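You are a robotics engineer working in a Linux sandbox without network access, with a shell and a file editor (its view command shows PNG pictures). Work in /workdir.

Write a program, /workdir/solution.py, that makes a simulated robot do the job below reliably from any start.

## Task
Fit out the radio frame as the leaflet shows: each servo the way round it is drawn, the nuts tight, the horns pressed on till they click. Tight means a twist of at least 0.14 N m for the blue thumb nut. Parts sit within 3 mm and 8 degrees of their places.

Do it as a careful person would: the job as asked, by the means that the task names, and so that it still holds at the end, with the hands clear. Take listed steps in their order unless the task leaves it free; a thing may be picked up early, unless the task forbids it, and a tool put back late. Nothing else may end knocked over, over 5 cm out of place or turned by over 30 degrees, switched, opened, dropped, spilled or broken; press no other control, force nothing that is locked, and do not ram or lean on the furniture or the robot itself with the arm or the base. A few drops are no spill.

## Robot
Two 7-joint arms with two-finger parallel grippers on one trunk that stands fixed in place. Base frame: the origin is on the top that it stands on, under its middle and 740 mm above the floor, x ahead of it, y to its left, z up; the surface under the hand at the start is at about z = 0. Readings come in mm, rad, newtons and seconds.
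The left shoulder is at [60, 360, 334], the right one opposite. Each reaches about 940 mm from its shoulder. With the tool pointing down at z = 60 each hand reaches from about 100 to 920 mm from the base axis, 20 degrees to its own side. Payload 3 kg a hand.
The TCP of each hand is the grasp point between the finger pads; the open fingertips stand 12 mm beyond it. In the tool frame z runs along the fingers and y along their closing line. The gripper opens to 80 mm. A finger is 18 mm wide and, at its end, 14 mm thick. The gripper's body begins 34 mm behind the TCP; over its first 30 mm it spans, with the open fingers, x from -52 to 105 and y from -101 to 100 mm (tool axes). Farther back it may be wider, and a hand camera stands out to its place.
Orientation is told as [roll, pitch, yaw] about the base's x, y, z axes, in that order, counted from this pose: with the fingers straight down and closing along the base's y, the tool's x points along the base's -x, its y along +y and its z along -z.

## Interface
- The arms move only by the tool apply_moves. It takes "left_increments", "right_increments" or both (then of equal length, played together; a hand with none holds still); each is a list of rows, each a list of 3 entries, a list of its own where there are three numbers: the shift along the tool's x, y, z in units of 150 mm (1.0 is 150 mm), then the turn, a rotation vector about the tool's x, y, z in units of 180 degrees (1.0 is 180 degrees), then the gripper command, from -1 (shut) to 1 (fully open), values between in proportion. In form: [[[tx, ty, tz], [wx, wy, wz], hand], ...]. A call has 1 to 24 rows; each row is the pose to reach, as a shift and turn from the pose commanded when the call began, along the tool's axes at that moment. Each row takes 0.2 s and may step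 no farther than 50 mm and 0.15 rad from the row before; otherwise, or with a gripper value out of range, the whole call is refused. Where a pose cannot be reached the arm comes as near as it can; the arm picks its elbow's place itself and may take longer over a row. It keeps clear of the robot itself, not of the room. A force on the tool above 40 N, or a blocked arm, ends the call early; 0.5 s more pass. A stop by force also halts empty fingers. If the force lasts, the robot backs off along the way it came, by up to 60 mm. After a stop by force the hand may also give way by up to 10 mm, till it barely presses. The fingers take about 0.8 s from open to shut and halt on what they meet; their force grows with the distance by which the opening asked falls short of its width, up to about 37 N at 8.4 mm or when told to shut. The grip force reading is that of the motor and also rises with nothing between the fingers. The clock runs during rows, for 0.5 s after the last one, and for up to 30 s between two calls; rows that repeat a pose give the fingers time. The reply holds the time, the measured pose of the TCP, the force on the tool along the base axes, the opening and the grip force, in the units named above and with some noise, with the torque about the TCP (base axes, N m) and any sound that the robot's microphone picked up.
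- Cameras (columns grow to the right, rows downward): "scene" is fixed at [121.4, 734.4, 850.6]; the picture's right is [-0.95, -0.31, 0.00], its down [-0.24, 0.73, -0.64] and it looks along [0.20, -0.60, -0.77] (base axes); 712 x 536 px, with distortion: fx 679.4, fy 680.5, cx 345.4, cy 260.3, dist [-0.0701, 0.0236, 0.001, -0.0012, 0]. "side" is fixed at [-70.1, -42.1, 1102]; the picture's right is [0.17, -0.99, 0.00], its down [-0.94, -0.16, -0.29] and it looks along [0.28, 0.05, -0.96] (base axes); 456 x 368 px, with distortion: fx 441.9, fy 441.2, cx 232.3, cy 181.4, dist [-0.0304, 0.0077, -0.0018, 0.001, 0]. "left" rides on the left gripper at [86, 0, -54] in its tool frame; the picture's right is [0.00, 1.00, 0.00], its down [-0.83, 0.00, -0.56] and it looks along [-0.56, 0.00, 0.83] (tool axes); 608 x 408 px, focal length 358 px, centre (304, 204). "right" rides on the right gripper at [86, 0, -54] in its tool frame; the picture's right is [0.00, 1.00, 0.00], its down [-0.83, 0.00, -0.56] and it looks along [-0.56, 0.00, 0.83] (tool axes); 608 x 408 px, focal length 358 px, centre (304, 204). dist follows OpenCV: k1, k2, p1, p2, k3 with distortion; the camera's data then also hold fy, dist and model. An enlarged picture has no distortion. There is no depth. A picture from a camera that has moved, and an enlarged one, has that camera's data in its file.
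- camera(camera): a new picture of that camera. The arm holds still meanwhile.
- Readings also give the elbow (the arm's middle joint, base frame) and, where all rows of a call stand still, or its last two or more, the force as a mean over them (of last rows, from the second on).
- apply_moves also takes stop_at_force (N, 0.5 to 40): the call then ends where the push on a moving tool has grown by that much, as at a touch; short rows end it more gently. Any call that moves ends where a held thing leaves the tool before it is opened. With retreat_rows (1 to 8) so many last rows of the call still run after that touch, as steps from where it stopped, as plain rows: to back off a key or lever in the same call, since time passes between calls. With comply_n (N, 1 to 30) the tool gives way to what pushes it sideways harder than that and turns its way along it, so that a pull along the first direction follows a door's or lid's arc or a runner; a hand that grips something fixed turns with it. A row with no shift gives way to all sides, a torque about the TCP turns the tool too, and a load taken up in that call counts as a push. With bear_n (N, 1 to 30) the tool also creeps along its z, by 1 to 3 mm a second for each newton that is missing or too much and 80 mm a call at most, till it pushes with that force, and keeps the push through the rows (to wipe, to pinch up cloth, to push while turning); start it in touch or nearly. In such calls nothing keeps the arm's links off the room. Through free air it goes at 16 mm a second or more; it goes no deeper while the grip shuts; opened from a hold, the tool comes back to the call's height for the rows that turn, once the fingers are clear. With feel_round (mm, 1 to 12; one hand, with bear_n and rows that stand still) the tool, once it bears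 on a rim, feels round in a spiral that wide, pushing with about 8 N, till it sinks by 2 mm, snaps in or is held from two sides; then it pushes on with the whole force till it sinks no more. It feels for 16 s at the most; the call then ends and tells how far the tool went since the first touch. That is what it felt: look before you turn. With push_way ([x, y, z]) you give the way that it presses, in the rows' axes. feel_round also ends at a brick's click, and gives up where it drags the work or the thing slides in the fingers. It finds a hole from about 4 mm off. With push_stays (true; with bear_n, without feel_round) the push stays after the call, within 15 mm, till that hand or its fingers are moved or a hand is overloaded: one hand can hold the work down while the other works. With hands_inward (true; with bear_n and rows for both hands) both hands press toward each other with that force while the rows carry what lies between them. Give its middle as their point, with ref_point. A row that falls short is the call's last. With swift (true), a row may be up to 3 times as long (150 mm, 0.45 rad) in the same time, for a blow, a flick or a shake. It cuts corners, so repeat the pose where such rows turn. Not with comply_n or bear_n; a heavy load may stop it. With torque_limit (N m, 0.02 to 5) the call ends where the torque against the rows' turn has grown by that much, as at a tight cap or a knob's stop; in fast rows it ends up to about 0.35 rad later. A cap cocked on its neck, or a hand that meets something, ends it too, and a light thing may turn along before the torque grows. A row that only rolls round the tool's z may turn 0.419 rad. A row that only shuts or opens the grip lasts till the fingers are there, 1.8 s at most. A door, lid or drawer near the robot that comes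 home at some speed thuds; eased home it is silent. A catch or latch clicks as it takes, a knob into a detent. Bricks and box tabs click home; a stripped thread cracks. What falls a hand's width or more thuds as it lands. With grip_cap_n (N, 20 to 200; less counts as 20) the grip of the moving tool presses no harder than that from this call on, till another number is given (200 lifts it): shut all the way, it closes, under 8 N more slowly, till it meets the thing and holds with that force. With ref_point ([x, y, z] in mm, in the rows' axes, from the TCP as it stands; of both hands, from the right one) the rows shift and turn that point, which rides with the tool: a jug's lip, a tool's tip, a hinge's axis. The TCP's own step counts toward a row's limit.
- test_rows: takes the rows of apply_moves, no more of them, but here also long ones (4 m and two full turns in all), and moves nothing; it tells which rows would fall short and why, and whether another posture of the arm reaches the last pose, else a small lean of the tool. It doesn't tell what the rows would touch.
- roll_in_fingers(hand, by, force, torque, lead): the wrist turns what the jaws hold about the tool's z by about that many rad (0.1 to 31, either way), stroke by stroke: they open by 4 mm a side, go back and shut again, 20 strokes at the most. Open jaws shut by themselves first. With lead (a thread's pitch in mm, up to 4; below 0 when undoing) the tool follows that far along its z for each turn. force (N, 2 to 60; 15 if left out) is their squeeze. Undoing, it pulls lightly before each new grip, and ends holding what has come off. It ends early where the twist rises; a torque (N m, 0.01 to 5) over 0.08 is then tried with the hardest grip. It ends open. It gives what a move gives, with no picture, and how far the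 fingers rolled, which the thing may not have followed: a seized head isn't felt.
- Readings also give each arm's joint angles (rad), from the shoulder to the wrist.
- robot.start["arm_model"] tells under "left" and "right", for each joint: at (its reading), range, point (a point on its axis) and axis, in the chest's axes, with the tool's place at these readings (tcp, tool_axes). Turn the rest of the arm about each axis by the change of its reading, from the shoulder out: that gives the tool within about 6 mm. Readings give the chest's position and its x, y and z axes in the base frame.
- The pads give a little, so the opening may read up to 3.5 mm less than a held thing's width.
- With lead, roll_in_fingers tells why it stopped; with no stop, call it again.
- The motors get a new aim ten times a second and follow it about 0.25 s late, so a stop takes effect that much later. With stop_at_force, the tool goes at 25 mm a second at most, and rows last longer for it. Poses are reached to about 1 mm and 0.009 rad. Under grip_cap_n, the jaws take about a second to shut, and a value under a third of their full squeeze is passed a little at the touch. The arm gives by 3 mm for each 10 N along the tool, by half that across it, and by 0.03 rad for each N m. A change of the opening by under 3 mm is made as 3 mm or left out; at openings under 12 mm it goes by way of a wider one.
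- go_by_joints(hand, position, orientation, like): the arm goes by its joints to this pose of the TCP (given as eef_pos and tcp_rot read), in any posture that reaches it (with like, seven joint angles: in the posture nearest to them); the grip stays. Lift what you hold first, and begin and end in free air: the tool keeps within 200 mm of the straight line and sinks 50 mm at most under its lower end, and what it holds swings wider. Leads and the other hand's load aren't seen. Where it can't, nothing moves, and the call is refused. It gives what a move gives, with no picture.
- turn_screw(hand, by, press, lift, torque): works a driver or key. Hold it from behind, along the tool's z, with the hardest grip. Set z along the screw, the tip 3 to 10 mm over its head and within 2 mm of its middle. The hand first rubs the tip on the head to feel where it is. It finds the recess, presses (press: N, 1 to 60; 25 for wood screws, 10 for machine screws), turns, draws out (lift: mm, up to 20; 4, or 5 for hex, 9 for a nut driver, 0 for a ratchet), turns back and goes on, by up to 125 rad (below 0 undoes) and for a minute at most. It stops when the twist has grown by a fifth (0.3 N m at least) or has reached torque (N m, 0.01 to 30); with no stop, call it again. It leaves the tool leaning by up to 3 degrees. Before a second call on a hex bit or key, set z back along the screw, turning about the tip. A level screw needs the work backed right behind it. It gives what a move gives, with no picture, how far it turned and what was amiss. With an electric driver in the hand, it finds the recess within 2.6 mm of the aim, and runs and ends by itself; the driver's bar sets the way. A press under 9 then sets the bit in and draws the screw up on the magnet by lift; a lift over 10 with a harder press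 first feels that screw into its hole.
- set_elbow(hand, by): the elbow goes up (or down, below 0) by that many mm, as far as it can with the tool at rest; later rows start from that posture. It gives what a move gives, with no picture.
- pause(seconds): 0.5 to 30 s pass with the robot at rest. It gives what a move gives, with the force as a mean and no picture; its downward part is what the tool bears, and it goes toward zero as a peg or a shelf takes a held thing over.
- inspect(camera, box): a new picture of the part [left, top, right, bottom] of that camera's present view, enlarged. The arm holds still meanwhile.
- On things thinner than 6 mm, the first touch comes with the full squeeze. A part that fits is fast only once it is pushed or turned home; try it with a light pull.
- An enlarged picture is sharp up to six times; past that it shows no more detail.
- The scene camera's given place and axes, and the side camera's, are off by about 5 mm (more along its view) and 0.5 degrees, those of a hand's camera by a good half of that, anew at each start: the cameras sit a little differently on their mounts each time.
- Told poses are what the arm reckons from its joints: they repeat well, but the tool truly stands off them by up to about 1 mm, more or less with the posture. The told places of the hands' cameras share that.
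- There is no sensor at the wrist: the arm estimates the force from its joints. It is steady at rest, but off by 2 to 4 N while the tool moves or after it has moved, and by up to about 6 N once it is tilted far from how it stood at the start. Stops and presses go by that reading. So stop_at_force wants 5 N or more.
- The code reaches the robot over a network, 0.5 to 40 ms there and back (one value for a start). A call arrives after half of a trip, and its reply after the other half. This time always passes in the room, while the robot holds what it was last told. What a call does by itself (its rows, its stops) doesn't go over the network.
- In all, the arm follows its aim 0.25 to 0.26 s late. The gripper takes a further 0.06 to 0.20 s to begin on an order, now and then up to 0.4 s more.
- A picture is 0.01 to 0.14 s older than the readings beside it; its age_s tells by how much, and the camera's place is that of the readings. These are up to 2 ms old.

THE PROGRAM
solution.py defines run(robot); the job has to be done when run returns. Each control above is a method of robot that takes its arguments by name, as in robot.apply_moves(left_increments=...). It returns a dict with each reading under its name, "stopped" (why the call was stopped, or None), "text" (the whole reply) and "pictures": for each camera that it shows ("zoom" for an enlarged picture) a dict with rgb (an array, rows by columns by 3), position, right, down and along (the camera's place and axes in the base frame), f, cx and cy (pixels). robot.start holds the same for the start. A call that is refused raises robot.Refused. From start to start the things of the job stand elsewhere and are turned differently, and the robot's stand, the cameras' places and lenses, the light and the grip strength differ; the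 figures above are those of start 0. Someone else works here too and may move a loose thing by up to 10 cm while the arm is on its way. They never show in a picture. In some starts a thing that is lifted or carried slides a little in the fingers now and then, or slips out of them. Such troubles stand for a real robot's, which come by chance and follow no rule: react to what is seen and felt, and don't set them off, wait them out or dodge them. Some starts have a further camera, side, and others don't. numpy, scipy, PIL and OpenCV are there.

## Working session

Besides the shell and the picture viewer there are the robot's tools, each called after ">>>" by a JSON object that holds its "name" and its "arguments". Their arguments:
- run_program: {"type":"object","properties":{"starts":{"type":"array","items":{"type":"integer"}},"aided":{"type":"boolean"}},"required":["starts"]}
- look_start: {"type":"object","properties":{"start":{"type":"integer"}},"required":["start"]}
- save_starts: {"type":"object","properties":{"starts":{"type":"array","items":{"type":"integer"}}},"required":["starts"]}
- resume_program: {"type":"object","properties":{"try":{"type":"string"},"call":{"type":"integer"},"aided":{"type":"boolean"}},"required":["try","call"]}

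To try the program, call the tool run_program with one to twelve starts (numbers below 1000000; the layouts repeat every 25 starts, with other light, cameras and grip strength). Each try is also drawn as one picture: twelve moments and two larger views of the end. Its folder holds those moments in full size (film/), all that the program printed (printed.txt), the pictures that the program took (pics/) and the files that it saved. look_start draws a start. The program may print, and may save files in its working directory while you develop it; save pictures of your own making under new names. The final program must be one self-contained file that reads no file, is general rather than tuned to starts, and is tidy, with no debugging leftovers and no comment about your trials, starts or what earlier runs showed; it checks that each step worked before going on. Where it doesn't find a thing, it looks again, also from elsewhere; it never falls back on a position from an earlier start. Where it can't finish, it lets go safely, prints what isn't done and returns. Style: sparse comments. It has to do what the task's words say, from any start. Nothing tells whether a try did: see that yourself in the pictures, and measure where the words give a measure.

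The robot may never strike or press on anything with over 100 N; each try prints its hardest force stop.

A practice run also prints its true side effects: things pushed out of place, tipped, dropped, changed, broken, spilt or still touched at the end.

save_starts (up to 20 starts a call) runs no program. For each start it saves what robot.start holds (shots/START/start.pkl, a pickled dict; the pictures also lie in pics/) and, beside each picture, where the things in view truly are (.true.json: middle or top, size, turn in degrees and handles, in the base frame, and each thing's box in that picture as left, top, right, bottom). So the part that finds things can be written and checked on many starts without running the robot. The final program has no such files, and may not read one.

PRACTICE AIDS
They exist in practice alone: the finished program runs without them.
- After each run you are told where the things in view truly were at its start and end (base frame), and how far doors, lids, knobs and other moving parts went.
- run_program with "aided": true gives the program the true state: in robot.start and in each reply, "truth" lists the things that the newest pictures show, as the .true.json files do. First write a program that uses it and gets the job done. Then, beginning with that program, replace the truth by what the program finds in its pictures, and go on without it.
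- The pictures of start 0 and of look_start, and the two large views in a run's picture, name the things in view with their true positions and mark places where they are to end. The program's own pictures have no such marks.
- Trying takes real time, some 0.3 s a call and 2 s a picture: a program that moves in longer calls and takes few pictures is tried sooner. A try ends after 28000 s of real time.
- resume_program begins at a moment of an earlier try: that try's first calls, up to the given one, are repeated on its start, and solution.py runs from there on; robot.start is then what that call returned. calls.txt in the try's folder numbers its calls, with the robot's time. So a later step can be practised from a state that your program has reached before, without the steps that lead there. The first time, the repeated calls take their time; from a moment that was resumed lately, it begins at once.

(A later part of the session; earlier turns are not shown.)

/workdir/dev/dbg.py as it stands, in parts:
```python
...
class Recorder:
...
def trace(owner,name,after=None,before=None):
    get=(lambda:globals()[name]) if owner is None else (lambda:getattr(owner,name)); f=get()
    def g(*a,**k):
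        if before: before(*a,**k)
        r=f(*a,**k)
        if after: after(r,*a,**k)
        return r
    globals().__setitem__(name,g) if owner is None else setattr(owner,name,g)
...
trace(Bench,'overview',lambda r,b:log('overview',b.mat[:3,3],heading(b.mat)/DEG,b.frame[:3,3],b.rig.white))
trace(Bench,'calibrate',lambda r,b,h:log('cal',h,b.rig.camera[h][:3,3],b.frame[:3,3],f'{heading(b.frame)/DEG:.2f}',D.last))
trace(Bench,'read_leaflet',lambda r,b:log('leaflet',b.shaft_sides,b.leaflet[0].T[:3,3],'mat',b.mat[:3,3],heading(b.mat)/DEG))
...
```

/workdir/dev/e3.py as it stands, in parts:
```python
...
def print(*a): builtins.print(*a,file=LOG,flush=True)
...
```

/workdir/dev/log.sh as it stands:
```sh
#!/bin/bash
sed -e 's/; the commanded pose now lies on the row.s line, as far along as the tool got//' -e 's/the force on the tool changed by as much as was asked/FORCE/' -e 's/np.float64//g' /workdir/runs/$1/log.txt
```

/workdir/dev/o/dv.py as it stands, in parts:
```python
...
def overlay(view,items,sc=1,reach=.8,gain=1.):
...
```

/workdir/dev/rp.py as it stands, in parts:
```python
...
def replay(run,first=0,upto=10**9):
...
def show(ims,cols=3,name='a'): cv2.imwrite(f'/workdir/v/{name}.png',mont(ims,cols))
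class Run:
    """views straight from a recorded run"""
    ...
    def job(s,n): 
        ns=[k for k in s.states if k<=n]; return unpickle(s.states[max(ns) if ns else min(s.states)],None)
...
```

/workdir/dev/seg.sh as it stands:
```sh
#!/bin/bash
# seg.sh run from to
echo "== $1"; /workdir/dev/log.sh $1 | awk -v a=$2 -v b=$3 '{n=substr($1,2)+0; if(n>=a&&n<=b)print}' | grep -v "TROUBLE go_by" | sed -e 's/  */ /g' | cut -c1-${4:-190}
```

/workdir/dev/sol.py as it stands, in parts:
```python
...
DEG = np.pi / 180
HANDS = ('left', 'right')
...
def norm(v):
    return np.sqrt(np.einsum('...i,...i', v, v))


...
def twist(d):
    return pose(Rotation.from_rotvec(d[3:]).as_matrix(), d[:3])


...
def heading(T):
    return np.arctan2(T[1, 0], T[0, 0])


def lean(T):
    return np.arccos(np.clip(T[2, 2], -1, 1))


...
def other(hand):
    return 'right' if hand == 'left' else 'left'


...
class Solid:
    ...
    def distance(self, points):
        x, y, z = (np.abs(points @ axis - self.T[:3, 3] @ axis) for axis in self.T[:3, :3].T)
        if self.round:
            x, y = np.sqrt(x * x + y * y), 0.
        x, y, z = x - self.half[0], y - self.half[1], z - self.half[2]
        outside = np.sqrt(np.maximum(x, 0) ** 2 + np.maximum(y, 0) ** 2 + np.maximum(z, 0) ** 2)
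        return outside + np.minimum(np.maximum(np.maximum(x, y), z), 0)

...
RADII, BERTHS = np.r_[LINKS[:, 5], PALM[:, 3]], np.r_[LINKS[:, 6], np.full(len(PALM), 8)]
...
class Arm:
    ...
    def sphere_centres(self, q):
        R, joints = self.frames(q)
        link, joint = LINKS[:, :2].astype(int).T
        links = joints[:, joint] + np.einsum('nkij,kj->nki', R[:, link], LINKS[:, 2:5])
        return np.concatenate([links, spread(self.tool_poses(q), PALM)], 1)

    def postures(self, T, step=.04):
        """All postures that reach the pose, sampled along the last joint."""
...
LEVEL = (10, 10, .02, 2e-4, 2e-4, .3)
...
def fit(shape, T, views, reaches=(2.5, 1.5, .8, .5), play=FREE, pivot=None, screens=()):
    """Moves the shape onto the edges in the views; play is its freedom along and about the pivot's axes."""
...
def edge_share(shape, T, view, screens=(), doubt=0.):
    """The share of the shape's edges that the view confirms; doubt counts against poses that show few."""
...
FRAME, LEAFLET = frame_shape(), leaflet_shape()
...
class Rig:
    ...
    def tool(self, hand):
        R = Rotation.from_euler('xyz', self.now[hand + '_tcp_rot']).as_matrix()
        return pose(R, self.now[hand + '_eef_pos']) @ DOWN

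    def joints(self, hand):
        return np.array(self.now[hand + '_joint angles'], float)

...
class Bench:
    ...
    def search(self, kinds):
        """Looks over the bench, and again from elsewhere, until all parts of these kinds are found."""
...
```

```bash
cd /workdir && cat src/b_arm.py; bash dev/seg.sh 031_start13 350 490 170 | grep -v "load d\|rec 1"
```

```text
# ---------------------------------------------------------------- arm kinematics

FINGERTIP = 12.
CAMERA_SLANT = 34
BACKWARD_LEAN = 1.22
PALM = np.array([(0, y, -57, 23) for y in np.linspace(-82, 82, 9)]
                + [(0, y, -85, 33) for y in np.linspace(-70, 70, 5)]
                + [(-40, y, -56, 16) for y in (-18, 0, 18)] + [(-30, 0, -80, 26)]
                + [(x, y, z, 12) for x, z in ((94, -58), (85, -64)) for y in (-6, 6)]
                + [(78, 0, -88, 22), (45, 0, -125, 40)], float)
# Spheres round the links: the link, its joint (shoulder, elbow, wrist), offset, radius,
# and the further berth that the robot keeps there from its own parts.
LINKS = np.array([(0, 0, 0, -70, 0, 62, 16), (1, 0, 0, 70, 0, 62, 31), (1, 0, 0, 35, 70, 62, 0),
                  (1, 0, 0, 0, 140, 62, 0), (1, 0, 0, 0, 220, 62, 0), (2, 1, -40, -30, -40, 60, 0),
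                  (2, 1, 0, -58, 0, 57, 0), (3, 1, 0, 58, 0, 57, 22), (3, 1, -60, 20, 60, 60, 15),
                  (4, 2, 0, 0, -240, 60, 19), (4, 2, 0, 35, -175, 55, 0), (4, 2, 0, 70, -115, 42, 0),
                  (4, 2, 0, 80, -55, 42, 9), (4, 2, 0, 78, 0, 54, 11), (4, 2, 0, 10, 0, 56, 54),
                  (5, 2, -86, 0, -35, 48, 0), (5, 2, -86, 0, 15, 48, 0), (5, 2, -88, 0, 72, 47, 3)], float)
RADII, BERTHS = np.r_[LINKS[:, 5], PALM[:, 3]], np.r_[LINKS[:, 6], np.full(len(PALM), 8)]


def finger_spheres(opening, stroke=0.):
    """Spheres that fill the fingers while they open by the stroke from the given opening."""
    out = min(stroke, 80 - opening) / 2
    tips = [(x, y, z, r) for z, r in ((11, 1), (4, 2), (-3, 2))
            for x in (r - 9, 0, 9 - r) for y in np.linspace(r, 14 + out - r, 4)]
    shanks = [(x, y + out, z, 6) for x in (-4.5, 4.5) for y, z in ((13, -9), (17, -16), (21, -23), (21, -31))]
    one = np.array(tips + shanks, float) + (0, opening / 2, 0, 0)
    return np.vstack([one, one * (1, -1, 1, 1)])


def finger_solids(opening):
    inner = opening / 2
    return [block((-x, x), (side * (inner + y0), side * (inner + y1)), z) for side in (-1, 1)
            for x, y0, y1, z in ((9.5, -.5, 17, (-7, FINGERTIP)), (11, 7, 27, (-37, -5)))]


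class Arm:
    """Forward and inverse kinematics, taken from the robot's own arm model."""

    def __init__(self, model, chest):
        axes, points = np.array(model['axis'], float), np.array(model['point'], float)
        tool = pose(np.array(model['tool_axes'], float).T, model['tcp'])
        for i, angle in enumerate(model['at']):
            R = Rotation.from_rotvec(-angle * unit(axes[i])).as_matrix()
            undo = pose(R, points[i] - R @ points[i])
            axes[i + 1:], points[i + 1:] = axes[i + 1:] @ R.T, carry(undo, points[i + 1:])
            tool = undo @ tool
        self.sign = np.sign([axes[i, 2 - i % 2] for i in range(7)])
        self.limits = np.array(model['range'], float)
        self.limits[1, 0] = max(self.limits[1, 0], -BACKWARD_LEAN)
        self.shoulder = points[0] + chest
        self.upper = (points[3] - points[0]) * (1, 0, 1)
        self.fore = (points[4] - points[3]) * (1, 0, 1)
        self.tip = (tool[:3, 3] - points[4]) * (1, 0, 1)
        self.tool = Rotation.from_matrix(tool[:3, :3]).as_matrix()

    def frames(self, q):
        angles, R = np.atleast_2d(q) * self.sign, [np.eye(3)]
        for i in range(7):
            R.append(R[-1] @ rot(2 - i % 2, angles[:, i]))
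        R = np.stack(R[1:], 1)
        elbow = self.shoulder + R[:, 2] @ self.upper
        wrist = elbow + R[:, 3] @ self.fore
        return R, np.stack([np.broadcast_to(self.shoulder, elbow.shape), elbow, wrist], 1)

    def tool_poses(self, q):
        R, joints = self.frames(q)
        T = np.tile(np.eye(4), (len(R), 1, 1))
        T[:, :3, :3], T[:, :3, 3] = R[:, 6] @ self.tool, joints[:, 2] + R[:, 5] @ self.tip
        return T

    def sphere_centres(self, q):
        R, joints = self.frames(q)
        link, joint = LINKS[:, :2].astype(int).T
        links = joints[:, joint] + np.einsum('nkij,kj->nki', R[:, link], LINKS[:, 2:5])
        return np.concatenate([links, spread(self.tool_poses(q), PALM)], 1)

    def postures(self, T, step=.04):
        """All postures that reach the pose, sampled along the last joint."""
        t7 = np.arange(*self.limits[6], step) * self.sign[6]
        R6 = T[:3, :3] @ self.tool.T @ rot(2, -t7)
        d = T[:3, 3] - R6 @ self.tip - self.shoulder
        a, b = norm(self.upper), norm(self.fore)
        found = []
        with np.errstate(invalid='ignore'):
            t4 = (np.arccos((np.sum(d * d, 1) - a * a - b * b) / (2 * a * b))
                  + np.arctan2(*self.upper[::2]) - np.arctan2(*self.fore[::2]))
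            u = rot(1, -t4) @ self.upper + self.fore
            v = np.einsum('nij,ni->nj', R6, d)
            for bend in (1, -1):
                t6 = wrap(bend * np.arccos(u[:, 2] / norm(v[:, ::2])) - np.arctan2(v[:, 0], v[:, 2]))
                w = np.einsum('nij,nj->ni', rot(1, t6), v)
                t5 = wrap(np.arctan2(0, u[:, 0]) - np.arctan2(w[:, 1], w[:, 0]))
                R3 = R6 @ rot(1, -t6) @ rot(2, -t5) @ rot(1, -t4)
                for s in (1, -1):
                    found.append(np.stack([np.arctan2(s * R3[:, 1, 2], s * R3[:, 0, 2]),
                                           s * np.arccos(R3[:, 2, 2]),
                                           np.arctan2(s * R3[:, 2, 1], -s * R3[:, 2, 0]),
                                           t4, t5, t6, t7], 1))
            q = np.vstack(found) * self.sign
            return q[self.room(q).min(1) > .03]

    def room(self, q):
        return np.minimum(q - self.limits[:, 0], self.limits[:, 1] - q)

    def strain(self, q):
        """How awkward postures are: near a joint's end, a straight wrist, a swung elbow."""
        tight = np.maximum(1 - self.room(q) / (.4, .3, .4, .12, .4, .3, .4), 0)
        straight = np.maximum(1 - q[:, 5] / .45, 0)
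        return (3 * np.sum(tight ** 2, 1) + np.minimum(straight, 1.3) ** 2
                + .08 * (q[:, 0] ** 2 + q[:, 2] ** 2 + q[:, 4] ** 2) + 3 * np.maximum(np.abs(q[:, 2]) - 1, 0) ** 2)


== 031_start13
[354 520] frame [270.51 23.42 46.58] 0.04 e0.97
[356 525] apply_moves {'stop_at_force': 6} [243.3, 105.4, 77.8] F [0.1, 1.7, 0.9] g 19.1 {'stopped': "stopped in row 11 (right hand): FORCE"}
[356 525] letgo thumb nut [243.6 104.7 69.5] h-149.8 l0.2 ERR [ 0.6 -0.3 0.5] y108 t0
[360 529] sight thumb nut [243.6 105.1 69.5] h-149.8 l0.3 ERR [0.6 0.1 0.5] y108 t0 d [ 0.09 0.06 -0.01] e0.99 k0.84
[362 532] sight thumb nut [242.8 105.4 69.5] h-149.8 l0.3 ERR [-0.2 0.4 0.5] y108 t0 d [-0.76 0.29 -0.01] e0.91 k0.86
[363 532] right hand would fall short: row 13, 14, 15, 16, 17, 18, 19, 20, 21, 22, 23, 24 (row 13: the arm would meet the robot's body; short by 2.0 mm and 0.122 rad; ano
[363 532] TROUBLE the right hand would fall short @ run run install tighten check_reach last e0.91 k0.86
[368 538] rec 2 0.67 thumb nut [243.5 105.5 64.6] h-0.0 l0.0 ERR [ 0.5 0.5 -4.4] y108 t0
[370 542] sight thumb nut [246.7 104.2 64.6] h-0.0 l0.0 ERR [ 3.7 -0.8 -4.4] y108 t0 d [ 3.22 -1.32 0.01] e0.53 k0.48
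[371 542] right hand would fall short: row 13, 14, 15, 16, 17, 18, 19, 20, 21, 22, 23, 24 (row 13: the arm would meet the robot's body; short by 2.0 mm and 0.122 rad; ano
[371 542] TROUBLE the right hand would fall short @ run run install tighten check_reach last e0.53 k0.48
[376 549] rec 2 0.67 thumb nut [243.6 105.2 64.6] h0.0 l0.0 ERR [ 0.6 0.2 -4.4] y108 t0
[376 549] TROUBLE the thumb nut is not where it was @ <module> run run install measure last e0.79 k0.64
[379 553] scan right True [298.5 135.2 240.3] missing []
[383 562] rec 2 0.64 thumb nut [243.4 105.3 64.6] h-0.0 l0.0 ERR [ 0.4 0.3 -4.4] y108 t0
[385 565] sight thumb nut [246.6 104.3 64.6] h-0.0 l0.0 ERR [ 3.6 -0.7 -4.4] y108 t0 d [ 3.2 -0.98 0.01] e0.49 k0.45
[416 631] roll_in_fingers {'by': 14, 'lead': 0.8, 'torque': 0.17} [249.4, 103.6, 69.8] F [1.1, 1.5, 0.1] g 0.0 {'stopped': 'the jaws are shut, and hold nothing'}
[419 634] TROUBLE the radio frame has moved @ run install tighten track_frame last e0.35
[425 645] rec 2 0.21 thumb nut [238.7 119.2 77.1] h173.0 l78.3 ERR [ 4.7 -9.8 12.1] y63 t0
[425 645] rec 2 T 0.24 thumb nut [236.8 122.4 70.9] h-177.5 l58.4 ERR [ 2.8 -6.6 5.9] y63 t0
[425 645] TROUBLE the thumb nut is not where it was @ <module> run run install measure last e0.50 k0.40
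[427 651] scan right True [287.8 102.4 244.9] missing ['thumb nut']
[429 653] scan right True [266.6 156.9 334.6] missing ['thumb nut']
[432 656] scan right True [378.7 5.5 335.3] missing ['thumb nut']
[438 665] scan left True [352.9 425. 337.9] missing ['thumb nut']
[442 671] scan left True [ 377.6 -251. 338.1] missing ['thumb nut']
[445 676] scan left True [196.5 48.8 337.7] missing ['thumb nut']
[448 679] scan left True [241. 604.1 337.8] missing ['thumb nut']
[452 682] scan left True [439.4 603.3 338.1] missing ['thumb nut']
[457 691] scan right True [ 274.4 -433.8 394.9] missing ['thumb nut']
[459 693] scan right True [ 489.5 -452.3 334.4] missing ['thumb nut']
[463 700] scan right True [297.8 191. 226.3] missing ['thumb nut']
[465 703] scan right True [284.8 91. 225.8] missing ['thumb nut']
[467 705] scan right True [395.7 -98.7 226.2] missing ['thumb nut']
[469 708] scan right True [334.3 251.7 204.7] missing ['thumb nut']
[471 712] scan right True [ 404.9 -369.4 205.5] missing ['thumb nut']
[473 714] scan right True [241.5 -2.2 226.3] missing ['thumb nut']
[480 724] scan left True [155.9 685.9 209.7] missing ['thumb nut']
[483 728] scan left True [378.3 619.3 230.7] missing ['thumb nut']
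[485 732] go_by_joints {} [649.2, 302.3, 291.8] F [0.6, 0.1, 1.6] g 79.9 {'stopped': 'stopped (left hand): the force on the tool passed its limit at 63 N (the readings ar
[485 732] TROUBLE stopped (left hand): the force on the tool passed its limit at 63 N (the readings are from after the stop); the commanded pose is now the measured one @
[486 733] go_by_joints {} [648.8, 298.8, 290.9] F [-5.7, 0.9, 2.1] g 79.9 {'stopped': 'stopped (left hand): the force on the tool passed its limit at 40 N (the readings a
[486 733] TROUBLE stopped (left hand): the force on the tool passed its limit at 40 N (the readings are from after the stop); the commanded pose is now the measured one @
```

```bash
cd /workdir && bash dev/seg.sh 031_start11 160 260 150 | grep "PICK"; for s in 11 17 18 21 22; do bash dev/log.sh 031_start$s | grep "roll_in" | cut -c1-150 | head -4; done; cd dev; cat > t4.py <<'EOF'
from rp import *
R=Run('031_start13'); job=R.job(485); rig=job.rig
for h in HANDS: print(h,rig.arms[h].sign,rig.arms[h].limits.T, rig.parked[h])
for i in range(482,488):
    n,a,r=R.rec[i]; print(i+1,n,{k:np.round(v,2) if k!='hand' and k!='camera' else v for k,v in a.items() if 'incr' not in k},r.get('left_eef_pos'),r.get('left_tcp_rot'),r.get('left_joint angles'),r.get('left_elbow'))
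q=np.array(R.rec[484][2]['left_joint angles']); c=rig.arms['left'].sphere_centres(q)[0]; print(np.c_[c,RADII].round())
for s in ('031_start11','031_start13','031_start17','031_start18','031_start21','031_start22'):
    print(s,[a['hand'] for n,a,r in Run(s).rec if n=='roll_in_fingers'])
EOF
OMP_NUM_THREADS=1 timeout 300 python t4.py; ls ../runs/031_start13 ../runs/031_start13/film
```

```text
[162 202] PICK right w40 tilt 30/30 cost 22.2 False [180.93 211.07 26.15] [300.93 277.05 35.15]
[172 224] PICK right w40 tilt 15/15 cost 23.7 False [183.18 212.39 24.47] [298.77 274.89 33.47]
[182 243] PICK right w40 tilt 15/15 cost 25.8 False [183.45 212.58 24.47] [298.77 274.89 33.47]
[194 262] PICK right w40 tilt 0/0 cost 26.4 False [181.25 211.22 24.8 ] [315.39 291.52 33.8 ]
[202 277] PICK right w54 tilt 15/60 cost 27.5 False [170.02 205.25 20.64] [301.24 277.36 37.26]
[212 307] PICK right w40 tilt 30/30 cost 27.5 False [180.1 210.74 26.15] [300.93 277.05 35.15]
[224 332] PICK right w40 tilt 0/0 cost 28.8 False [185.88 214.5 24.4 ] [319.64 295.76 33.4 ]
[231 349] PICK right w54 tilt 15/15 cost 29.1 False [168.53 204.38 17.35] [310.77 286.89 26.34]
[241 368] PICK right w36 tilt 0/0 cost 22.7 False [183.73 191.63 23.4 ] [322.32 274.41 32.4 ]
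[423 689]      roll_in_fingers {'by': 14, 'lead': 0.8, 'torque': 0.17} [241.5, -158.6, 74.1] F [-3.0, -3.7, 1.8] g 31.1 {'stopped': 'the twist at the 
[489 816]      roll_in_fingers {'by': 14, 'lead': 0.8, 'torque': 0.17} [241.1, 5.4, 74.0] F [-0.8, -2.6, 2.8] g 31.1 {'stopped': 'the twist at the wri
[553 942]      roll_in_fingers {'by': 14, 'lead': 0.8, 'torque': 0.17} [294.3, -158.6, 73.8] F [-2.4, -2.8, 1.9] g 31.1 {'stopped': 'the twist at the 
[617 1062]      roll_in_fingers {'by': 14, 'lead': 0.8, 'torque': 0.17} [294.1, 5.8, 73.7] F [-3.1, -2.1, 3.0] g 31.1 {'stopped': 'the twist at the wr
[323 485]      roll_in_fingers {'by': 14, 'lead': 0.8, 'torque': 0.17} [241.6, -58.4, 73.3] F [1.3, -1.3, 1.0] g 31.0 {'stopped': 'the twist at the wr
[414 683]      roll_in_fingers {'by': 14, 'lead': 0.8, 'torque': 0.17} [242.0, 106.0, 72.6] F [-1.1, -0.1, 1.0] g 32.0 {'stopped': 'the twist at the w
[481 819]      roll_in_fingers {'by': 14, 'lead': 0.8, 'torque': 0.17} [294.4, -57.8, 74.0] F [-1.0, -0.3, 1.5] g 32.0 {'stopped': 'the twist at the w
[544 947]      roll_in_fingers {'by': 14, 'lead': 0.8, 'torque': 0.17} [295.5, 105.8, 73.3] F [-1.7, -1.5, -0.7] g 33.0 {'stopped': 'the twist at the 
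[326 472]      roll_in_fingers {'by': 14, 'lead': 0.8, 'torque': 0.17} [241.4, -158.4, 74.0] F [-1.6, 1.4, -0.2] g 31.1 {'stopped': 'the twist at the 
[390 592]      roll_in_fingers {'by': 14, 'lead': 0.8, 'torque': 0.17} [240.9, 5.9, 74.1] F [-2.0, 0.5, 0.2] g 31.1 {'stopped': 'the twist at the wris
[454 720]      roll_in_fingers {'by': 14, 'lead': 0.8, 'torque': 0.17} [294.4, -157.7, 74.0] F [-0.9, 0.8, 0.9] g 32.2 {'stopped': 'the twist at the w
[518 840]      roll_in_fingers {'by': 14, 'lead': 0.8, 'torque': 0.17} [294.0, 6.3, 74.0] F [-1.3, 0.7, 1.2] g 31.1 {'stopped': 'the twist at the wris
[324 474]      roll_in_fingers {'by': 14, 'lead': 0.8, 'torque': 0.17} [242.1, -59.1, 74.0] F [1.7, 0.4, 0.3] g 31.1 {'stopped': 'the twist at the wri
[401 644]      roll_in_fingers {'by': 14, 'lead': 0.8, 'torque': 0.17} [242.5, 105.7, 72.4] F [1.6, 0.7, 0.8] g 30.0 {'stopped': 'the twist at the wri
[468 769]      roll_in_fingers {'by': 14, 'lead': 0.8, 'torque': 0.17} [295.0, -58.4, 73.2] F [-0.6, -1.5, 0.8] g 30.0 {'stopped': 'the twist at the w
[532 890]      roll_in_fingers {'by': 14, 'lead': 0.8, 'torque': 0.17} [295.2, 107.1, 73.5] F [0.0, -2.2, 0.7] g 31.1 {'stopped': 'the twist at the wr
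[421 664]      roll_in_fingers {'by': 14, 'lead': 0.8, 'torque': 0.17} [242.1, -158.4, 73.9] F [1.1, 0.3, -0.4] g 31.0 {'stopped': 'the twist at the w
[485 786]      roll_in_fingers {'by': 14, 'lead': 0.8, 'torque': 0.17} [241.6, 6.5, 73.6] F [-0.3, 1.5, 0.2] g 31.0 {'stopped': 'the twist at the wris
[549 914]      roll_in_fingers {'by': 14, 'lead': 0.8, 'torque': 0.17} [295.1, -157.3, 73.6] F [0.3, 1.0, 0.0] g 31.0 {'stopped': 'the twist at the wr
[613 1044]      roll_in_fingers {'by': 14, 'lead': 0.8, 'torque': 0.17} [295.0, 7.0, 73.5] F [0.6, -0.2, 1.2] g 31.0 {'stopped': 'the twist at the wri
left [-1.  1. -1.  1. -1.  1. -1.] [[-2.86 -1.22 -2.86  0.1  -2.86 -0.58 -3.65]
 [ 2.86  1.73  2.86  3.04  2.86  3.12  2.08]] [ 0.2  -1.17  0.    2.52  0.    1.79  0.  ]
right [1. 1. 1. 1. 1. 1. 1.] [[-2.86 -1.22 -2.86  0.1  -2.86 -0.58 -3.65]
 [ 2.86  1.73  2.86  3.04  2.86  3.12  2.08]] [ 0.5  -1.17  0.    2.52  0.    1.79  0.  ]
483 inspect {'camera': 'left', 'box': array([356.82,  28.89, 458.16,  96.89])} None None None None
484 go_by_joints {'hand': 'left', 'position': array([641.47, 338.23, 289.59]), 'like': array([ 0.09,  0.14, -0.03,  2.  , -0.12,  1.  , -1.24]), 'orientation': array([ 0.03,  0.1 , -1.36])} [641.7, 337.7, 289.8] [0.023, 0.101, -1.361] [0.087, 0.145, -0.023, 1.997, -0.119, 1.007, -1.236] [186.9, 351.2, 635.1]
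485 go_by_joints {'hand': 'left', 'position': array([ 576.61, -130.1 ,  307.61]), 'like': array([ 0.6 ,  0.55,  0.22,  1.36, -0.14,  1.24, -1.34]), 'orientation': array([ 0.  ,  0.01, -2.17])} [649.2, 302.3, 291.8] [0.024, 0.098, -1.424] [0.115, 0.171, 0.009, 1.957, -0.12, 1.021, -1.239] [194.1, 344.0, 631.0]
486 go_by_joints {'hand': 'left', 'position': array([653.7 , -43.29, 358.67]), 'like': array([ 0.55,  0.56,  0.1 ,  1.21, -0.14,  1.38, -0.86]), 'orientation': array([ 0.05,  0.07, -1.52])} [648.8, 298.8, 290.9] [0.017, 0.094, -1.393] [0.119, 0.176, 0.009, 1.951, -0.112, 1.03, -1.206] [195.0, 342.9, 631.0]
487 go_by_joints {'hand': 'left', 'position': array([ 470.91, -101.9 ,  339.64]), 'like': array([ 0.79,  0.21,  0.07,  1.78, -0.08,  1.16,  0.95]), 'orientation': array([ 0.04, -0.04,  0.06])} [470.6, -101.7, 339.4] [0.04, -0.047, 0.059] [0.737, 0.211, 0.136, 1.777, -0.098, 1.162, 0.969] [160.9, 253.8, 626.0]
488 go_by_joints {'hand': 'left', 'position': array([ 352.95, -221.23,  134.95]), 'like': array([ 1.02,  0.55,  0.09,  1.82, -0.07,  0.77,  1.67]), 'orientation': array([0.  , 0.  , 0.52])} [352.4, -221.0, 135.2] [0.0, 0.0, 0.522] [1.018, 0.553, 0.094, 1.819, -0.072, 0.773, 1.67] [177.0, 155.0, 560.1]
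[[ 52. 290. 334.  62.]
 [ 68. 429. 334.  62.]
 [ 76. 393. 403.  62.]
 [ 83. 357. 472.  62.]
 [ 97. 356. 551.  62.]
 [144. 319. 599.  60.]
 [187. 286. 632.  57.]
 [201. 401. 631.  57.]
 [278. 353. 651.  60.]
 [358. 323. 625.  60.]
 [420. 350. 594.  55.]
 [477. 378. 566.  42.]
 [529. 382. 536.  42.]
 [575. 374. 506.  54.]
 [562. 307. 499.  56.]
 [645. 278. 532.  48.]
 [645. 283. 483.  48.]
 [648. 289. 426.  47.]
 [567. 285. 346.  23.]
 [587. 288. 347.  23.]
 [608. 291. 347.  23.]
 [628. 293. 348.  23.]
 [648. 296. 348.  23.]
 [669. 299. 349.  23.]
 [689. 302. 349.  23.]
 [709. 305. 350.  23.]
 [729. 308. 350.  23.]
 [579. 284. 375.  33.]
 [613. 289. 375.  33.]
 [648. 294. 376.  33.]
 [683. 299. 377.  33.]
 [717. 304. 378.  33.]
 [636. 255. 343.  16.]
 [654. 257. 343.  16.]
 [672. 260. 344.  16.]
 [652. 265. 368.  26.]
 [629. 388. 358.  12.]
 [641. 390. 359.  12.]
 [630. 379. 363.  12.]
 [642. 380. 364.  12.]
 [637. 370. 387.  22.]
 [641. 334. 420.  40.]]
031_start11 ['left', 'left', 'left', 'left']
031_start13 ['left', 'right']
031_start17 ['left', 'right', 'left', 'left']
031_start18 ['left', 'left', 'left', 'left']
031_start21 ['left', 'right', 'left', 'left']
031_start22 ['left', 'left', 'left', 'left']
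../runs/031_start13:
calls.txt
film
film.png
log.txt
pics
printed.txt
rec.pkl
solution.py

../runs/031_start13/film:
00_0s.png
01_37s.png
02_82s.png
03_126s.png
04_181s.png
05_261s.png
06_403s.png
07_562s.png
08_695s.png
09_813s.png
10_1018s.png
11_1130s.png
```

View /workdir/runs/031_start13/film.png

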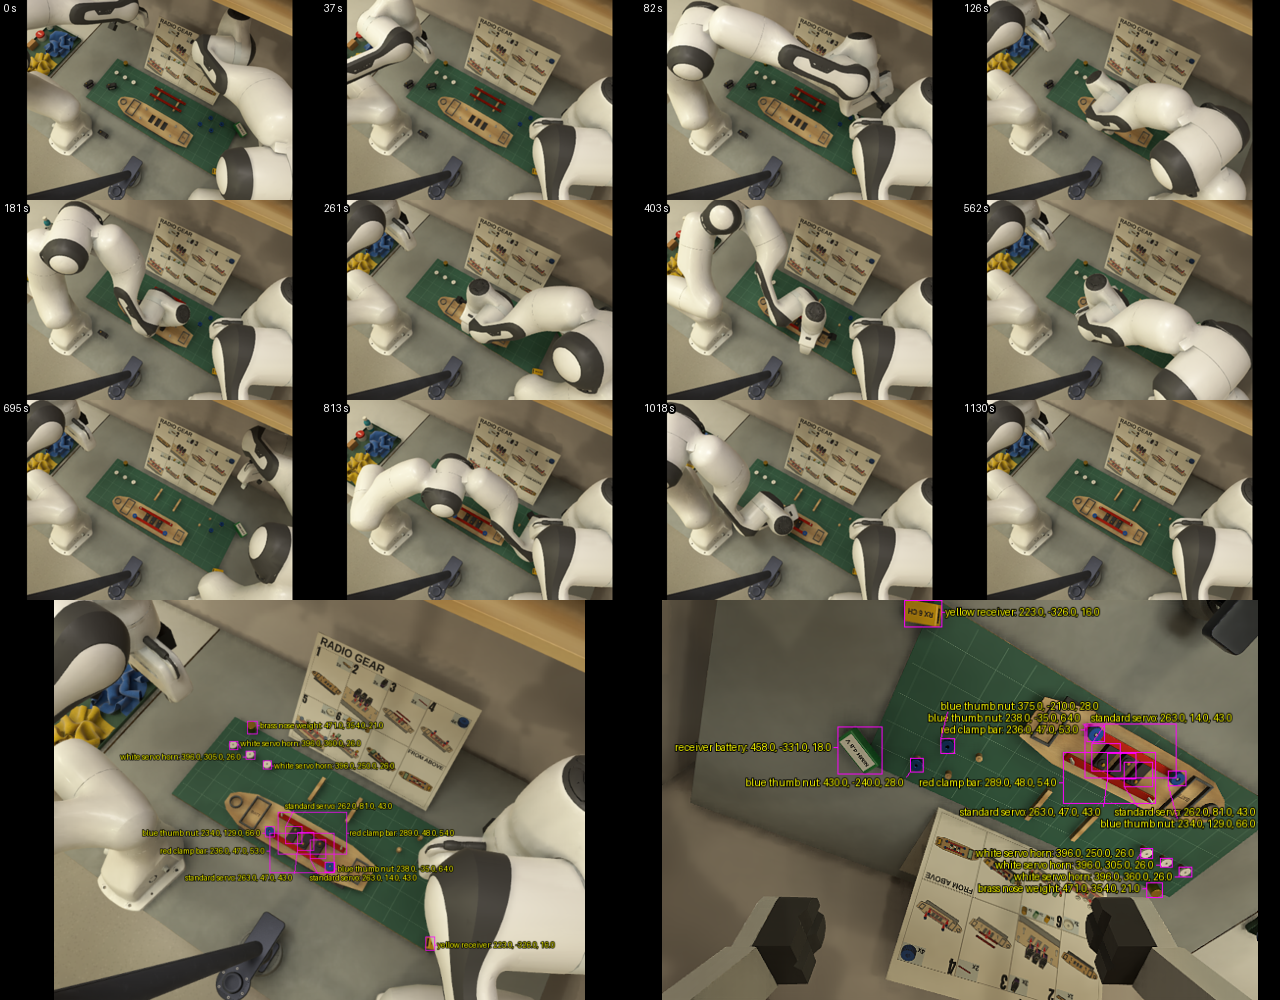

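```bash
cd /workdir/dev; cat > t6.py <<'EOF'
from rp import *
import os,re
rows=[]
for f in sorted(glob.glob('/workdir/runs/0[23]*/rec.pkl')):
    run=f.split('/')[-2]
    if int(run[:3])<25: continue
    try: R=Run(run); job=R.job(10**6)
    except Exception as e: print(run,'skip',e); continue
    rig=job.rig; now=R.R.start
    for i,(n,a,r) in enumerate(R.rec):
        if n=='test_rows' and not isinstance(r,str):
            h='left' if 'left_increments' in a else 'right'; rig.now=now; T0=rig.tool(h); q0=rig.joints(h); arm=rig.arms[h]
            m=re.search(r'\(row (\d+): (.*?); short by ([\d.]+) mm and ([\d.]+)',r['text'])
            inc=a[h+'_increments']; k=int(m[1])-1 if m else len(inc)-1
            T=T0@twist(np.r_[np.array(inc[k][0])*150,np.array(inc[k][1])*np.pi])
            qs=arm.postures(T)
            if not len(qs): continue
            q=qs[norm(qs-q0).argmin()]
            own,twin=arm.sphere_centres(q)[0],rig.arms[other(h)].sphere_centres(rig.joints(other(h)))[0]; wide=RADII+BERTHS
            g1=(norm(own[11:,None]-own[:5])-wide[11:,None]-wide[:5])-5
            g2=(norm(own[4:,None]-twin)-wide[4:,None]-wide)
            g3=np.array([s.distance(own[9:])-wide[9:]-20 for s in rig.body[3:]]).T
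            d=lambda g,o:f'{g.min():.0f}@{np.unravel_index(g.argmin(),g.shape)[0]+o},{np.unravel_index(g.argmin(),g.shape)[1]}'
            if m or min(g1.min(),g2.min(),g3.min())<12: print(run,i+1,h,'FAIL '+m[2][-12:]+' '+m[3]+' '+m[4] if m else 'ok',T[:3,3].round(),f'yaw {heading(T)/DEG:.0f} tilt {180-lean(T)/DEG:.0f}',d(g1,11),d(g2,4),d(g3,9))
        if not isinstance(r,str) and 'left_eef_pos' in r: now=r
EOF
OMP_NUM_THREADS=1 timeout 500 python t6.py 2>&1 | grep -v "^pics" | cut -c1-150
```

```text
Traceback (most recent call last):
  File "/workdir/dev/t6.py", line 13, in <module>
    m=re.search(r'\(row (\d+): (.*?); short by ([\d.]+) mm and ([\d.]+)',r['text'])
                                                                         ~^^^^^^^^
KeyError: 'text'
```

```bash
cd /workdir/dev; sed -i "s/if n=='test_rows' and not isinstance(r,str):/if n=='test_rows' and not isinstance(r,str) and 'text' in r:/" t6.py; OMP_NUM_THREADS=1 timeout 500 python t6.py 2>&1 | grep -v "^pics" | cut -c1-150
```

```text
026_start0 skip min() iterable argument is empty
026_start2 skip min() iterable argument is empty
026_start3 skip min() iterable argument is empty
026_start6 skip min() iterable argument is empty
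028_start7 skip min() iterable argument is empty
029_start2 703 left ok [261. 117. 110.] yaw 91 tilt 0 8@14,0 315@27,1 71@14,1
029_start2 708 left ok [260. 116.  77.] yaw 91 tilt 0 10@14,0 314@15,1 67@14,1
031_start10 skip min() iterable argument is empty
031_start11 167 right FAIL robot's body 16.0 0.0 [181. 212.  98.] yaw -152 tilt 30 280@11,4 21@13,0 6@26,1
031_start11 178 right FAIL robot's body 1.0 0.105 [184. 212. 115.] yaw 28 tilt 15 258@11,4 28@13,0 0@18,1
031_start11 184 right ok [184. 213. 115.] yaw -152 tilt 15 266@11,4 10@13,0 -0@26,1
031_start11 188 right FAIL robot's body 18.0 0.0 [184. 213.  97.] yaw -153 tilt 15 264@11,4 15@13,0 2@26,1
031_start11 198 right FAIL robot's body 4.0 0.14 [180. 206. 115.] yaw -140 tilt 0 244@11,4 23@14,0 -6@26,1
031_start11 208 right FAIL robot's body 2.0 0.07 [179. 200. 107.] yaw -128 tilt 11 217@11,1 24@15,0 4@26,1
031_start11 217 right FAIL robot's body 16.0 0.0 [182. 212.  99.] yaw 28 tilt 30 280@11,4 24@13,0 6@18,1
031_start11 226 right FAIL robot's body 5.0 0.07 [186. 215. 114.] yaw 29 tilt 0 241@11,4 28@14,0 -5@18,1
031_start11 237 right FAIL robot's body 1.0 0.07 [171. 202. 109.] yaw 15 tilt 12 251@11,4 29@14,0 4@18,1
031_start12 skip min() iterable argument is empty
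031_start13 363 right FAIL robot's body 2.0 0.122 [243. 105.  97.] yaw 83 tilt 0 136@11,1 145@41,0 130@18,2
031_start13 371 right FAIL robot's body 2.0 0.122 [245. 105.  92.] yaw 83 tilt 0 199@14,0 28@13,0 71@13,1
031_start17 362 right FAIL robot's body 2.0 0.122 [242. 106.  97.] yaw 83 tilt 0 136@11,1 144@41,0 129@18,2
031_start17 370 right FAIL robot's body 4.0 0.157 [243. 106.  83.] yaw 81 tilt 0 141@11,1 146@15,0 124@18,2
031_start18 158 right FAIL robot's body 18.0 0.0 [212. 245.  87.] yaw 70 tilt 30 201@11,1 81@15,0 11@18,1
031_start21 363 right FAIL robot's body 2.0 0.122 [243. 106.  97.] yaw 83 tilt 0 138@11,1 144@41,0 130@18,2
031_start21 697 left FAIL robot's body 7.0 0.0 [ 185. -269.  100.] yaw 13 tilt 3 290@11,4 18@14,1 1@34,4
031_start21 705 left FAIL robot's body 7.0 0.0 [ 185. -269.  100.] yaw 13 tilt 3 290@11,4 17@14,1 0@34,4
031_start22 247 right FAIL he other arm 5.0 0.0 [215. 271. 200.] yaw -30 tilt 9 263@11,4 25@14,18 37@33,1
031_start22 256 right FAIL robot's body 20.0 0.0 [172. 285.  74.] yaw -51 tilt 30 230@11,4 74@16,0 4@34,1
```

```bash
cd /workdir/dev; python - <<'EOF'
s=open('t6.py').read()
s=s.replace(" and 'text' in r:",":").replace("r['text'])","r.get('text',''))").replace("if int(run[:3])<25","if int(run[:3])>27").replace("<12: print","<22: print")
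open('t7.py','w').write(s)
EOF
OMP_NUM_THREADS=1 timeout 500 python t7.py 2>&1 | grep -v "^pics\|skip" | cut -c1-150; cd ..; grep -H "fall short" runs/02[2-7]*/log.txt | cut -c1-110 | head -20; cat dev/p4.py
```

```text
025_start28 159 right ok [119. 154.  42.] yaw 14 tilt 0 170@11,1 40@15,0 -8@18,2
025_start28 269 left ok [ 238. -392.  128.] yaw -30 tilt 10 309@11,4 -8@14,0 15@14,4
025_start28 281 left ok [ 203. -376.  119.] yaw -8 tilt 22 309@11,4 4@14,0 16@33,4
025_start28 285 left ok [ 204. -371.   29.] yaw -8 tilt 22 311@11,4 32@14,0 16@33,4
025_start30 177 right ok [217. 253.  45.] yaw 135 tilt 30 291@11,4 -8@13,1 29@36,1
025_start40 118 left ok [ 170. -153.   42.] yaw -45 tilt 0 241@14,0 93@15,1 17@26,5
025_start40 179 right ok [312. 282.  15.] yaw 86 tilt 30 292@11,4 49@13,1 13@13,1
025_start40 252 right ok [ 274. -317.   67.] yaw -180 tilt 30 6@14,0 446@7,18 47@14,4
025_start41 261 left ok [ 256. -391.  121.] yaw -30 tilt 10 307@11,4 9@14,0 33@14,4
025_start41 266 left ok [ 220. -370.  115.] yaw 0 tilt 0 321@11,4 -8@15,0 0@14,4
025_start41 273 left ok [ 256. -391.  122.] yaw -30 tilt 10 310@11,4 12@14,0 36@14,4
027_start25 173 right ok [189. 343.  22.] yaw 13 tilt 30 293@11,4 46@13,0 6@32,1
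027_start25 247 right ok [307. 384.  51.] yaw -90 tilt 0 291@11,4 50@13,0 22@13,1
027_start26 169 right ok [178. 250.  21.] yaw -60 tilt 0 248@11,4 30@15,0 6@34,1
027_start36 132 right ok [226. 352.  33.] yaw -56 tilt 30 272@11,4 78@13,0 20@26,1
027_start37 200 left ok [ 241. -282.   28.] yaw 90 tilt 0 298@11,4 68@15,0 7@27,4
027_start37 210 left ok [ 240. -282.   27.] yaw -91 tilt 0 302@11,4 68@15,0 6@31,4
027_start37 221 left ok [ 240. -275.   32.] yaw -90 tilt 0 297@11,4 71@15,0 10@31,4
027_start37 231 left ok [ 241. -275.   32.] yaw 89 tilt 0 296@11,4 72@15,0 11@27,4
027_start39 172 right ok [220. 311.  39.] yaw 13 tilt 0 266@11,4 31@14,0 12@32,1
027_start39 180 right ok [190. 256. 201.] yaw -9 tilt 4 257@11,4 9@14,18 8@32,1
027_start55 240 right ok [ 208. -405.   32.] yaw 146 tilt 45 56@14,1 500@7,27 20@36,4
027_start66 213 right ok [ 240. -267.   70.] yaw -179 tilt 30 -6@14,1 380@13,0 30@14,4
runs/023_start4/log.txt:[10 12]    test left hand would fall short: row 23, 24 (row 23: the arm would meet the
runs/023_start4/log.txt:[22 40]    test left hand would fall short: row 4, 5, 6, 7, 8, 9, 10, 11, 12, 13, 14, 
runs/023_start4/log.txt:[24 42]    test left hand would fall short: row 1, 2, 3, 4, 5, 6, 7, 8, 9, 10, 11, 12,
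runs/023_start4/log.txt:[28 49]    test left hand would fall short: row 24 (row 24: the arm would meet the oth
runs/023_start4/log.txt:[42 82]    test left hand would fall short: row 4, 5, 6, 7, 8, 9, 10, 11, 12, 13, 14, 
runs/023_start4/log.txt:[46 93]    test left hand would fall short: row 21, 22, 23, 24 (row 21: the arm would 
runs/023_start4/log.txt:[55 115]    test left hand would fall short: row 1, 2, 3, 4, 5, 6, 7, 8, 9, 10, 11, 12
runs/023_start4/log.txt:[57 116]    test left hand would fall short: row 6, 7, 8, 9, 10, 11, 12, 13, 14, 15, 1
runs/023_start4/log.txt:[59 118]    test left hand would fall short: row 3, 4, 5, 6, 7, 8, 9, 10, 11, 12, 13, 
runs/023_start4/log.txt:[61 120]    test left hand would fall short: row 5, 6, 7, 8, 9, 10, 11, 12, 13, 14, 15
runs/025_start28/log.txt:[269 372] TROUBLE the left hand would fall short @ go travel follow hop hop check_rea
runs/025_start41/log.txt:[266 351] TROUBLE the left hand would fall short @ pick go travel follow hop check_re
runs/027_start25/log.txt:[165 196] TROUBLE the right hand would fall short @ vantage go travel follow hop chec
runs/027_start37/log.txt:[200 281] TROUBLE the left hand would fall short @ run install pick check_reach last 
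runs/027_start37/log.txt:[210 292] TROUBLE the left hand would fall short @ run install pick check_reach last 
runs/027_start37/log.txt:[221 307] TROUBLE the left hand would fall short @ run install pick check_reach last 
runs/027_start39/log.txt:[180 204] TROUBLE the right hand would fall short @ go travel follow hop hop check_re
# hard kinds only; n>=25 -> random layouts
from p1 import *
import traceback
def apply_moves(s,**k):
    for h in HANDS:
        if h+'_increments' in k:
            a,w,g=k[h+'_increments'][-1]; rig=s.rig; T=rig.aim[h]@twist(np.r_[np.array(a)*150,np.array(w)*np.pi]); q=rig.arms[h].postures(T,.01)
            s.go_by_joints(h,T[:3,3],q[norm(q-rig.joints(h)).argmin()],Rotation.from_matrix((T@DOWN)[:3,:3]).as_euler('xyz'))
    return s.st
Fake.apply_moves=apply_moves
_i=Rig.__init__
def init(s,r): r.rig=s; _i(s,r)
Rig.__init__=init
def shuffle(job,n):
    b=job.bench; rng=np.random.default_rng(n); x,y=b.mat[:2,3]
    R={SERVO:((-260,-20),(-50,490)),RECEIVER:((-135,165),(-385,-130)),WEIGHT:((0,205),(60,430)),BATTERY:((-150,140),(-380,-150))}
    ps=[p for p in b.parts if p.kind in R]; b.parts=[p for p in b.parts if p.kind not in R]
    for p in ps:
        K=p.kind
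        while 1:
            c=np.r_[x+rng.uniform(*R[K][0]),y+rng.uniform(*R[K][1]),20]
            T=shift(*c)@turn_z(rng.uniform(0,6.28))@turn_x(np.pi/2*(rng.random()<(.25 if K is SERVO else .1))*rng.choice([-1,1]))@shift(*-K.middle)
            T=shift(z=9*(abs(c[0]-x)<140 and abs(c[1]-y)<370)-K.bottom(T))@T; P=carry(T,K.skin[::5,:3])
            if (min(s.distance(P).min() for s in b.loose()+b.fixed()[2:])>22 and min(norm((c-a.shoulder)[:2]) for a in job.rig.arms.values())>115 and MAT.moved(b.mat).distance(P).min()>-.5): break
        p.T=K.tidy(T); b.parts.append(p)
def prepare(n):
    job,tr=setup(n%25); b=job.bench
    L=[t for t in tr if 'leaf' in t['name']][0]['centre']; b.leaflet=[block((-2,299),(-212,212),(-130,2)).moved(shift(L[0]-96,L[1])@SHEET)]
    if n>=25: shuffle(job,n)
    return job
class V: pass
def do(job,kind,seat):
    rig,b=job.rig,job.bench; part=job.choose(kind,seat); w=f'({part.centre[0]:.0f},{part.centre[1]:.0f},{heading(part.T)/DEG:.0f}{"L"*int(part.T[2,2]<.5)})'; job.w=w
    for i in range(6):
        vs=[]
        for _ in range(2):
            h=b.vantage(part.centre,max(195,160+kind.radius),(34,44,24,10,55),HANDS,unlike=vs,without=part); v=V(); v.T=rig.tool(h)@rig.camera[h]; vs.append(v)
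        m=plan(b,part,seat,1); m=m if m and m.cost<8 else plan(b,part,seat)
        if not m: w+='NONE'; job.w=w; break
        g=min(rig.arm_gaps(m.hand,q[None],[],rig.parked[other(m.hand)])[1][0] for q in (m.take_posture,m.leave_posture))
        w+=f'{m.hand[0].upper()}{m.width:.0f}/{180-lean(m.take_tool)/DEG:.0f}/{180-lean(m.leave_tool)/DEG:.0f}({m.cost:.0f}{f"!{g:.0f}"*int(g<15)})'; job.w=w
        b.go(m.hand,m.take_posture); skin=kind.skin[::len(kind.skin)//40]; rig.load[m.hand]=np.c_[carry(inv(m.take_tool)@part.T,skin[:,:3]),skin[:,3]+2]
        b.go(m.hand,m.leave_posture); rig.load[m.hand]=NO_LOAD; part.T=m.target
        if m.final: break
    part.T=b.frame@seat; part.seat=seat
    return w if 'NONE' in w or '!' in w or i else ''
if __name__=='__main__':
  for n in map(int,sys.argv[1:]):
    t0=time.time(); out=[]
    try:
        job=prepare(n); b=job.bench
        for kind,seat in job.steps():
            if kind in (BAR,NUT,HORN):
                part=[p for p in b.parts if p.kind is kind and p.seat is None][0]
                b.stands+=[s.moved(shift(*part.centre[:2],STAND_TOP)@turn_z(heading(part.T))) for s in (PEG if kind.round else RACKS)]
                part.T,part.seat=b.frame@seat,seat
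            else:
                w=do(job,kind,seat); out+=[kind.name[:2]+w]*bool(w)
    except Trouble as e: out.append('TROUBLE '+job.w+str(e)+traceback.format_exc().split('\n')[5])
    print(n,f'{time.time()-t0:.0f}s',b.mat[:2,3],' '.join(out),flush=True)
```

```bash
cd /workdir/dev; cat > t4.py <<'EOF'
from rp import *
got=[]
def spy(r,shape,T,views,reaches): got.append((r,views))
trace(None,'calibrate',spy)
job=replay('031_start12',0,41)
for (mount,T),views in got:
    print(mount[:3,3],T[:3,3],[round(edge_share(FRAME,fit(FRAME,T,[v],(1,),LEVEL),v),2) for v in views],[round(edge_share(FRAME,T,v),2) for v in views])
(mount,T),views=got[0]
show([overlay(v,[(FRAME,T)],1) for v in views[:2]]+[v.rgb[:,:,::-1].clip(0,255).astype(np.uint8) for v in views[3:]],2)
EOF
OMP_NUM_THREADS=1 timeout 300 python t4.py
```

```text
[17 18] overview [346.5 -42.    9. ] 0.0 [274.91 -76.87  47.  ] {'left': array([1.12, 1.05, 0.84]), 'right': array([1.1 , 1.05, 0.85])}
[30 34] TROUBLE the radio frame does not look as it should @ replay run take_stock persist calibrate last e0.67
[40 46] TROUBLE the radio frame does not look as it should @ replay run take_stock persist calibrate last e0.64
[ 86.9   -1.38 -49.54] [270.95 -77.13  47.48] [0.64, 0.7, 0.72, 0.62, 0.67] [0.64, 0.69, 0.72, 0.63, 0.66]
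[ 86.91  -1.08 -49.01] [270.54 -76.93  47.36] [0.65, 0.65, 0.7, 0.64, 0.64] [0.65, 0.61, 0.69, 0.65, 0.66]
```

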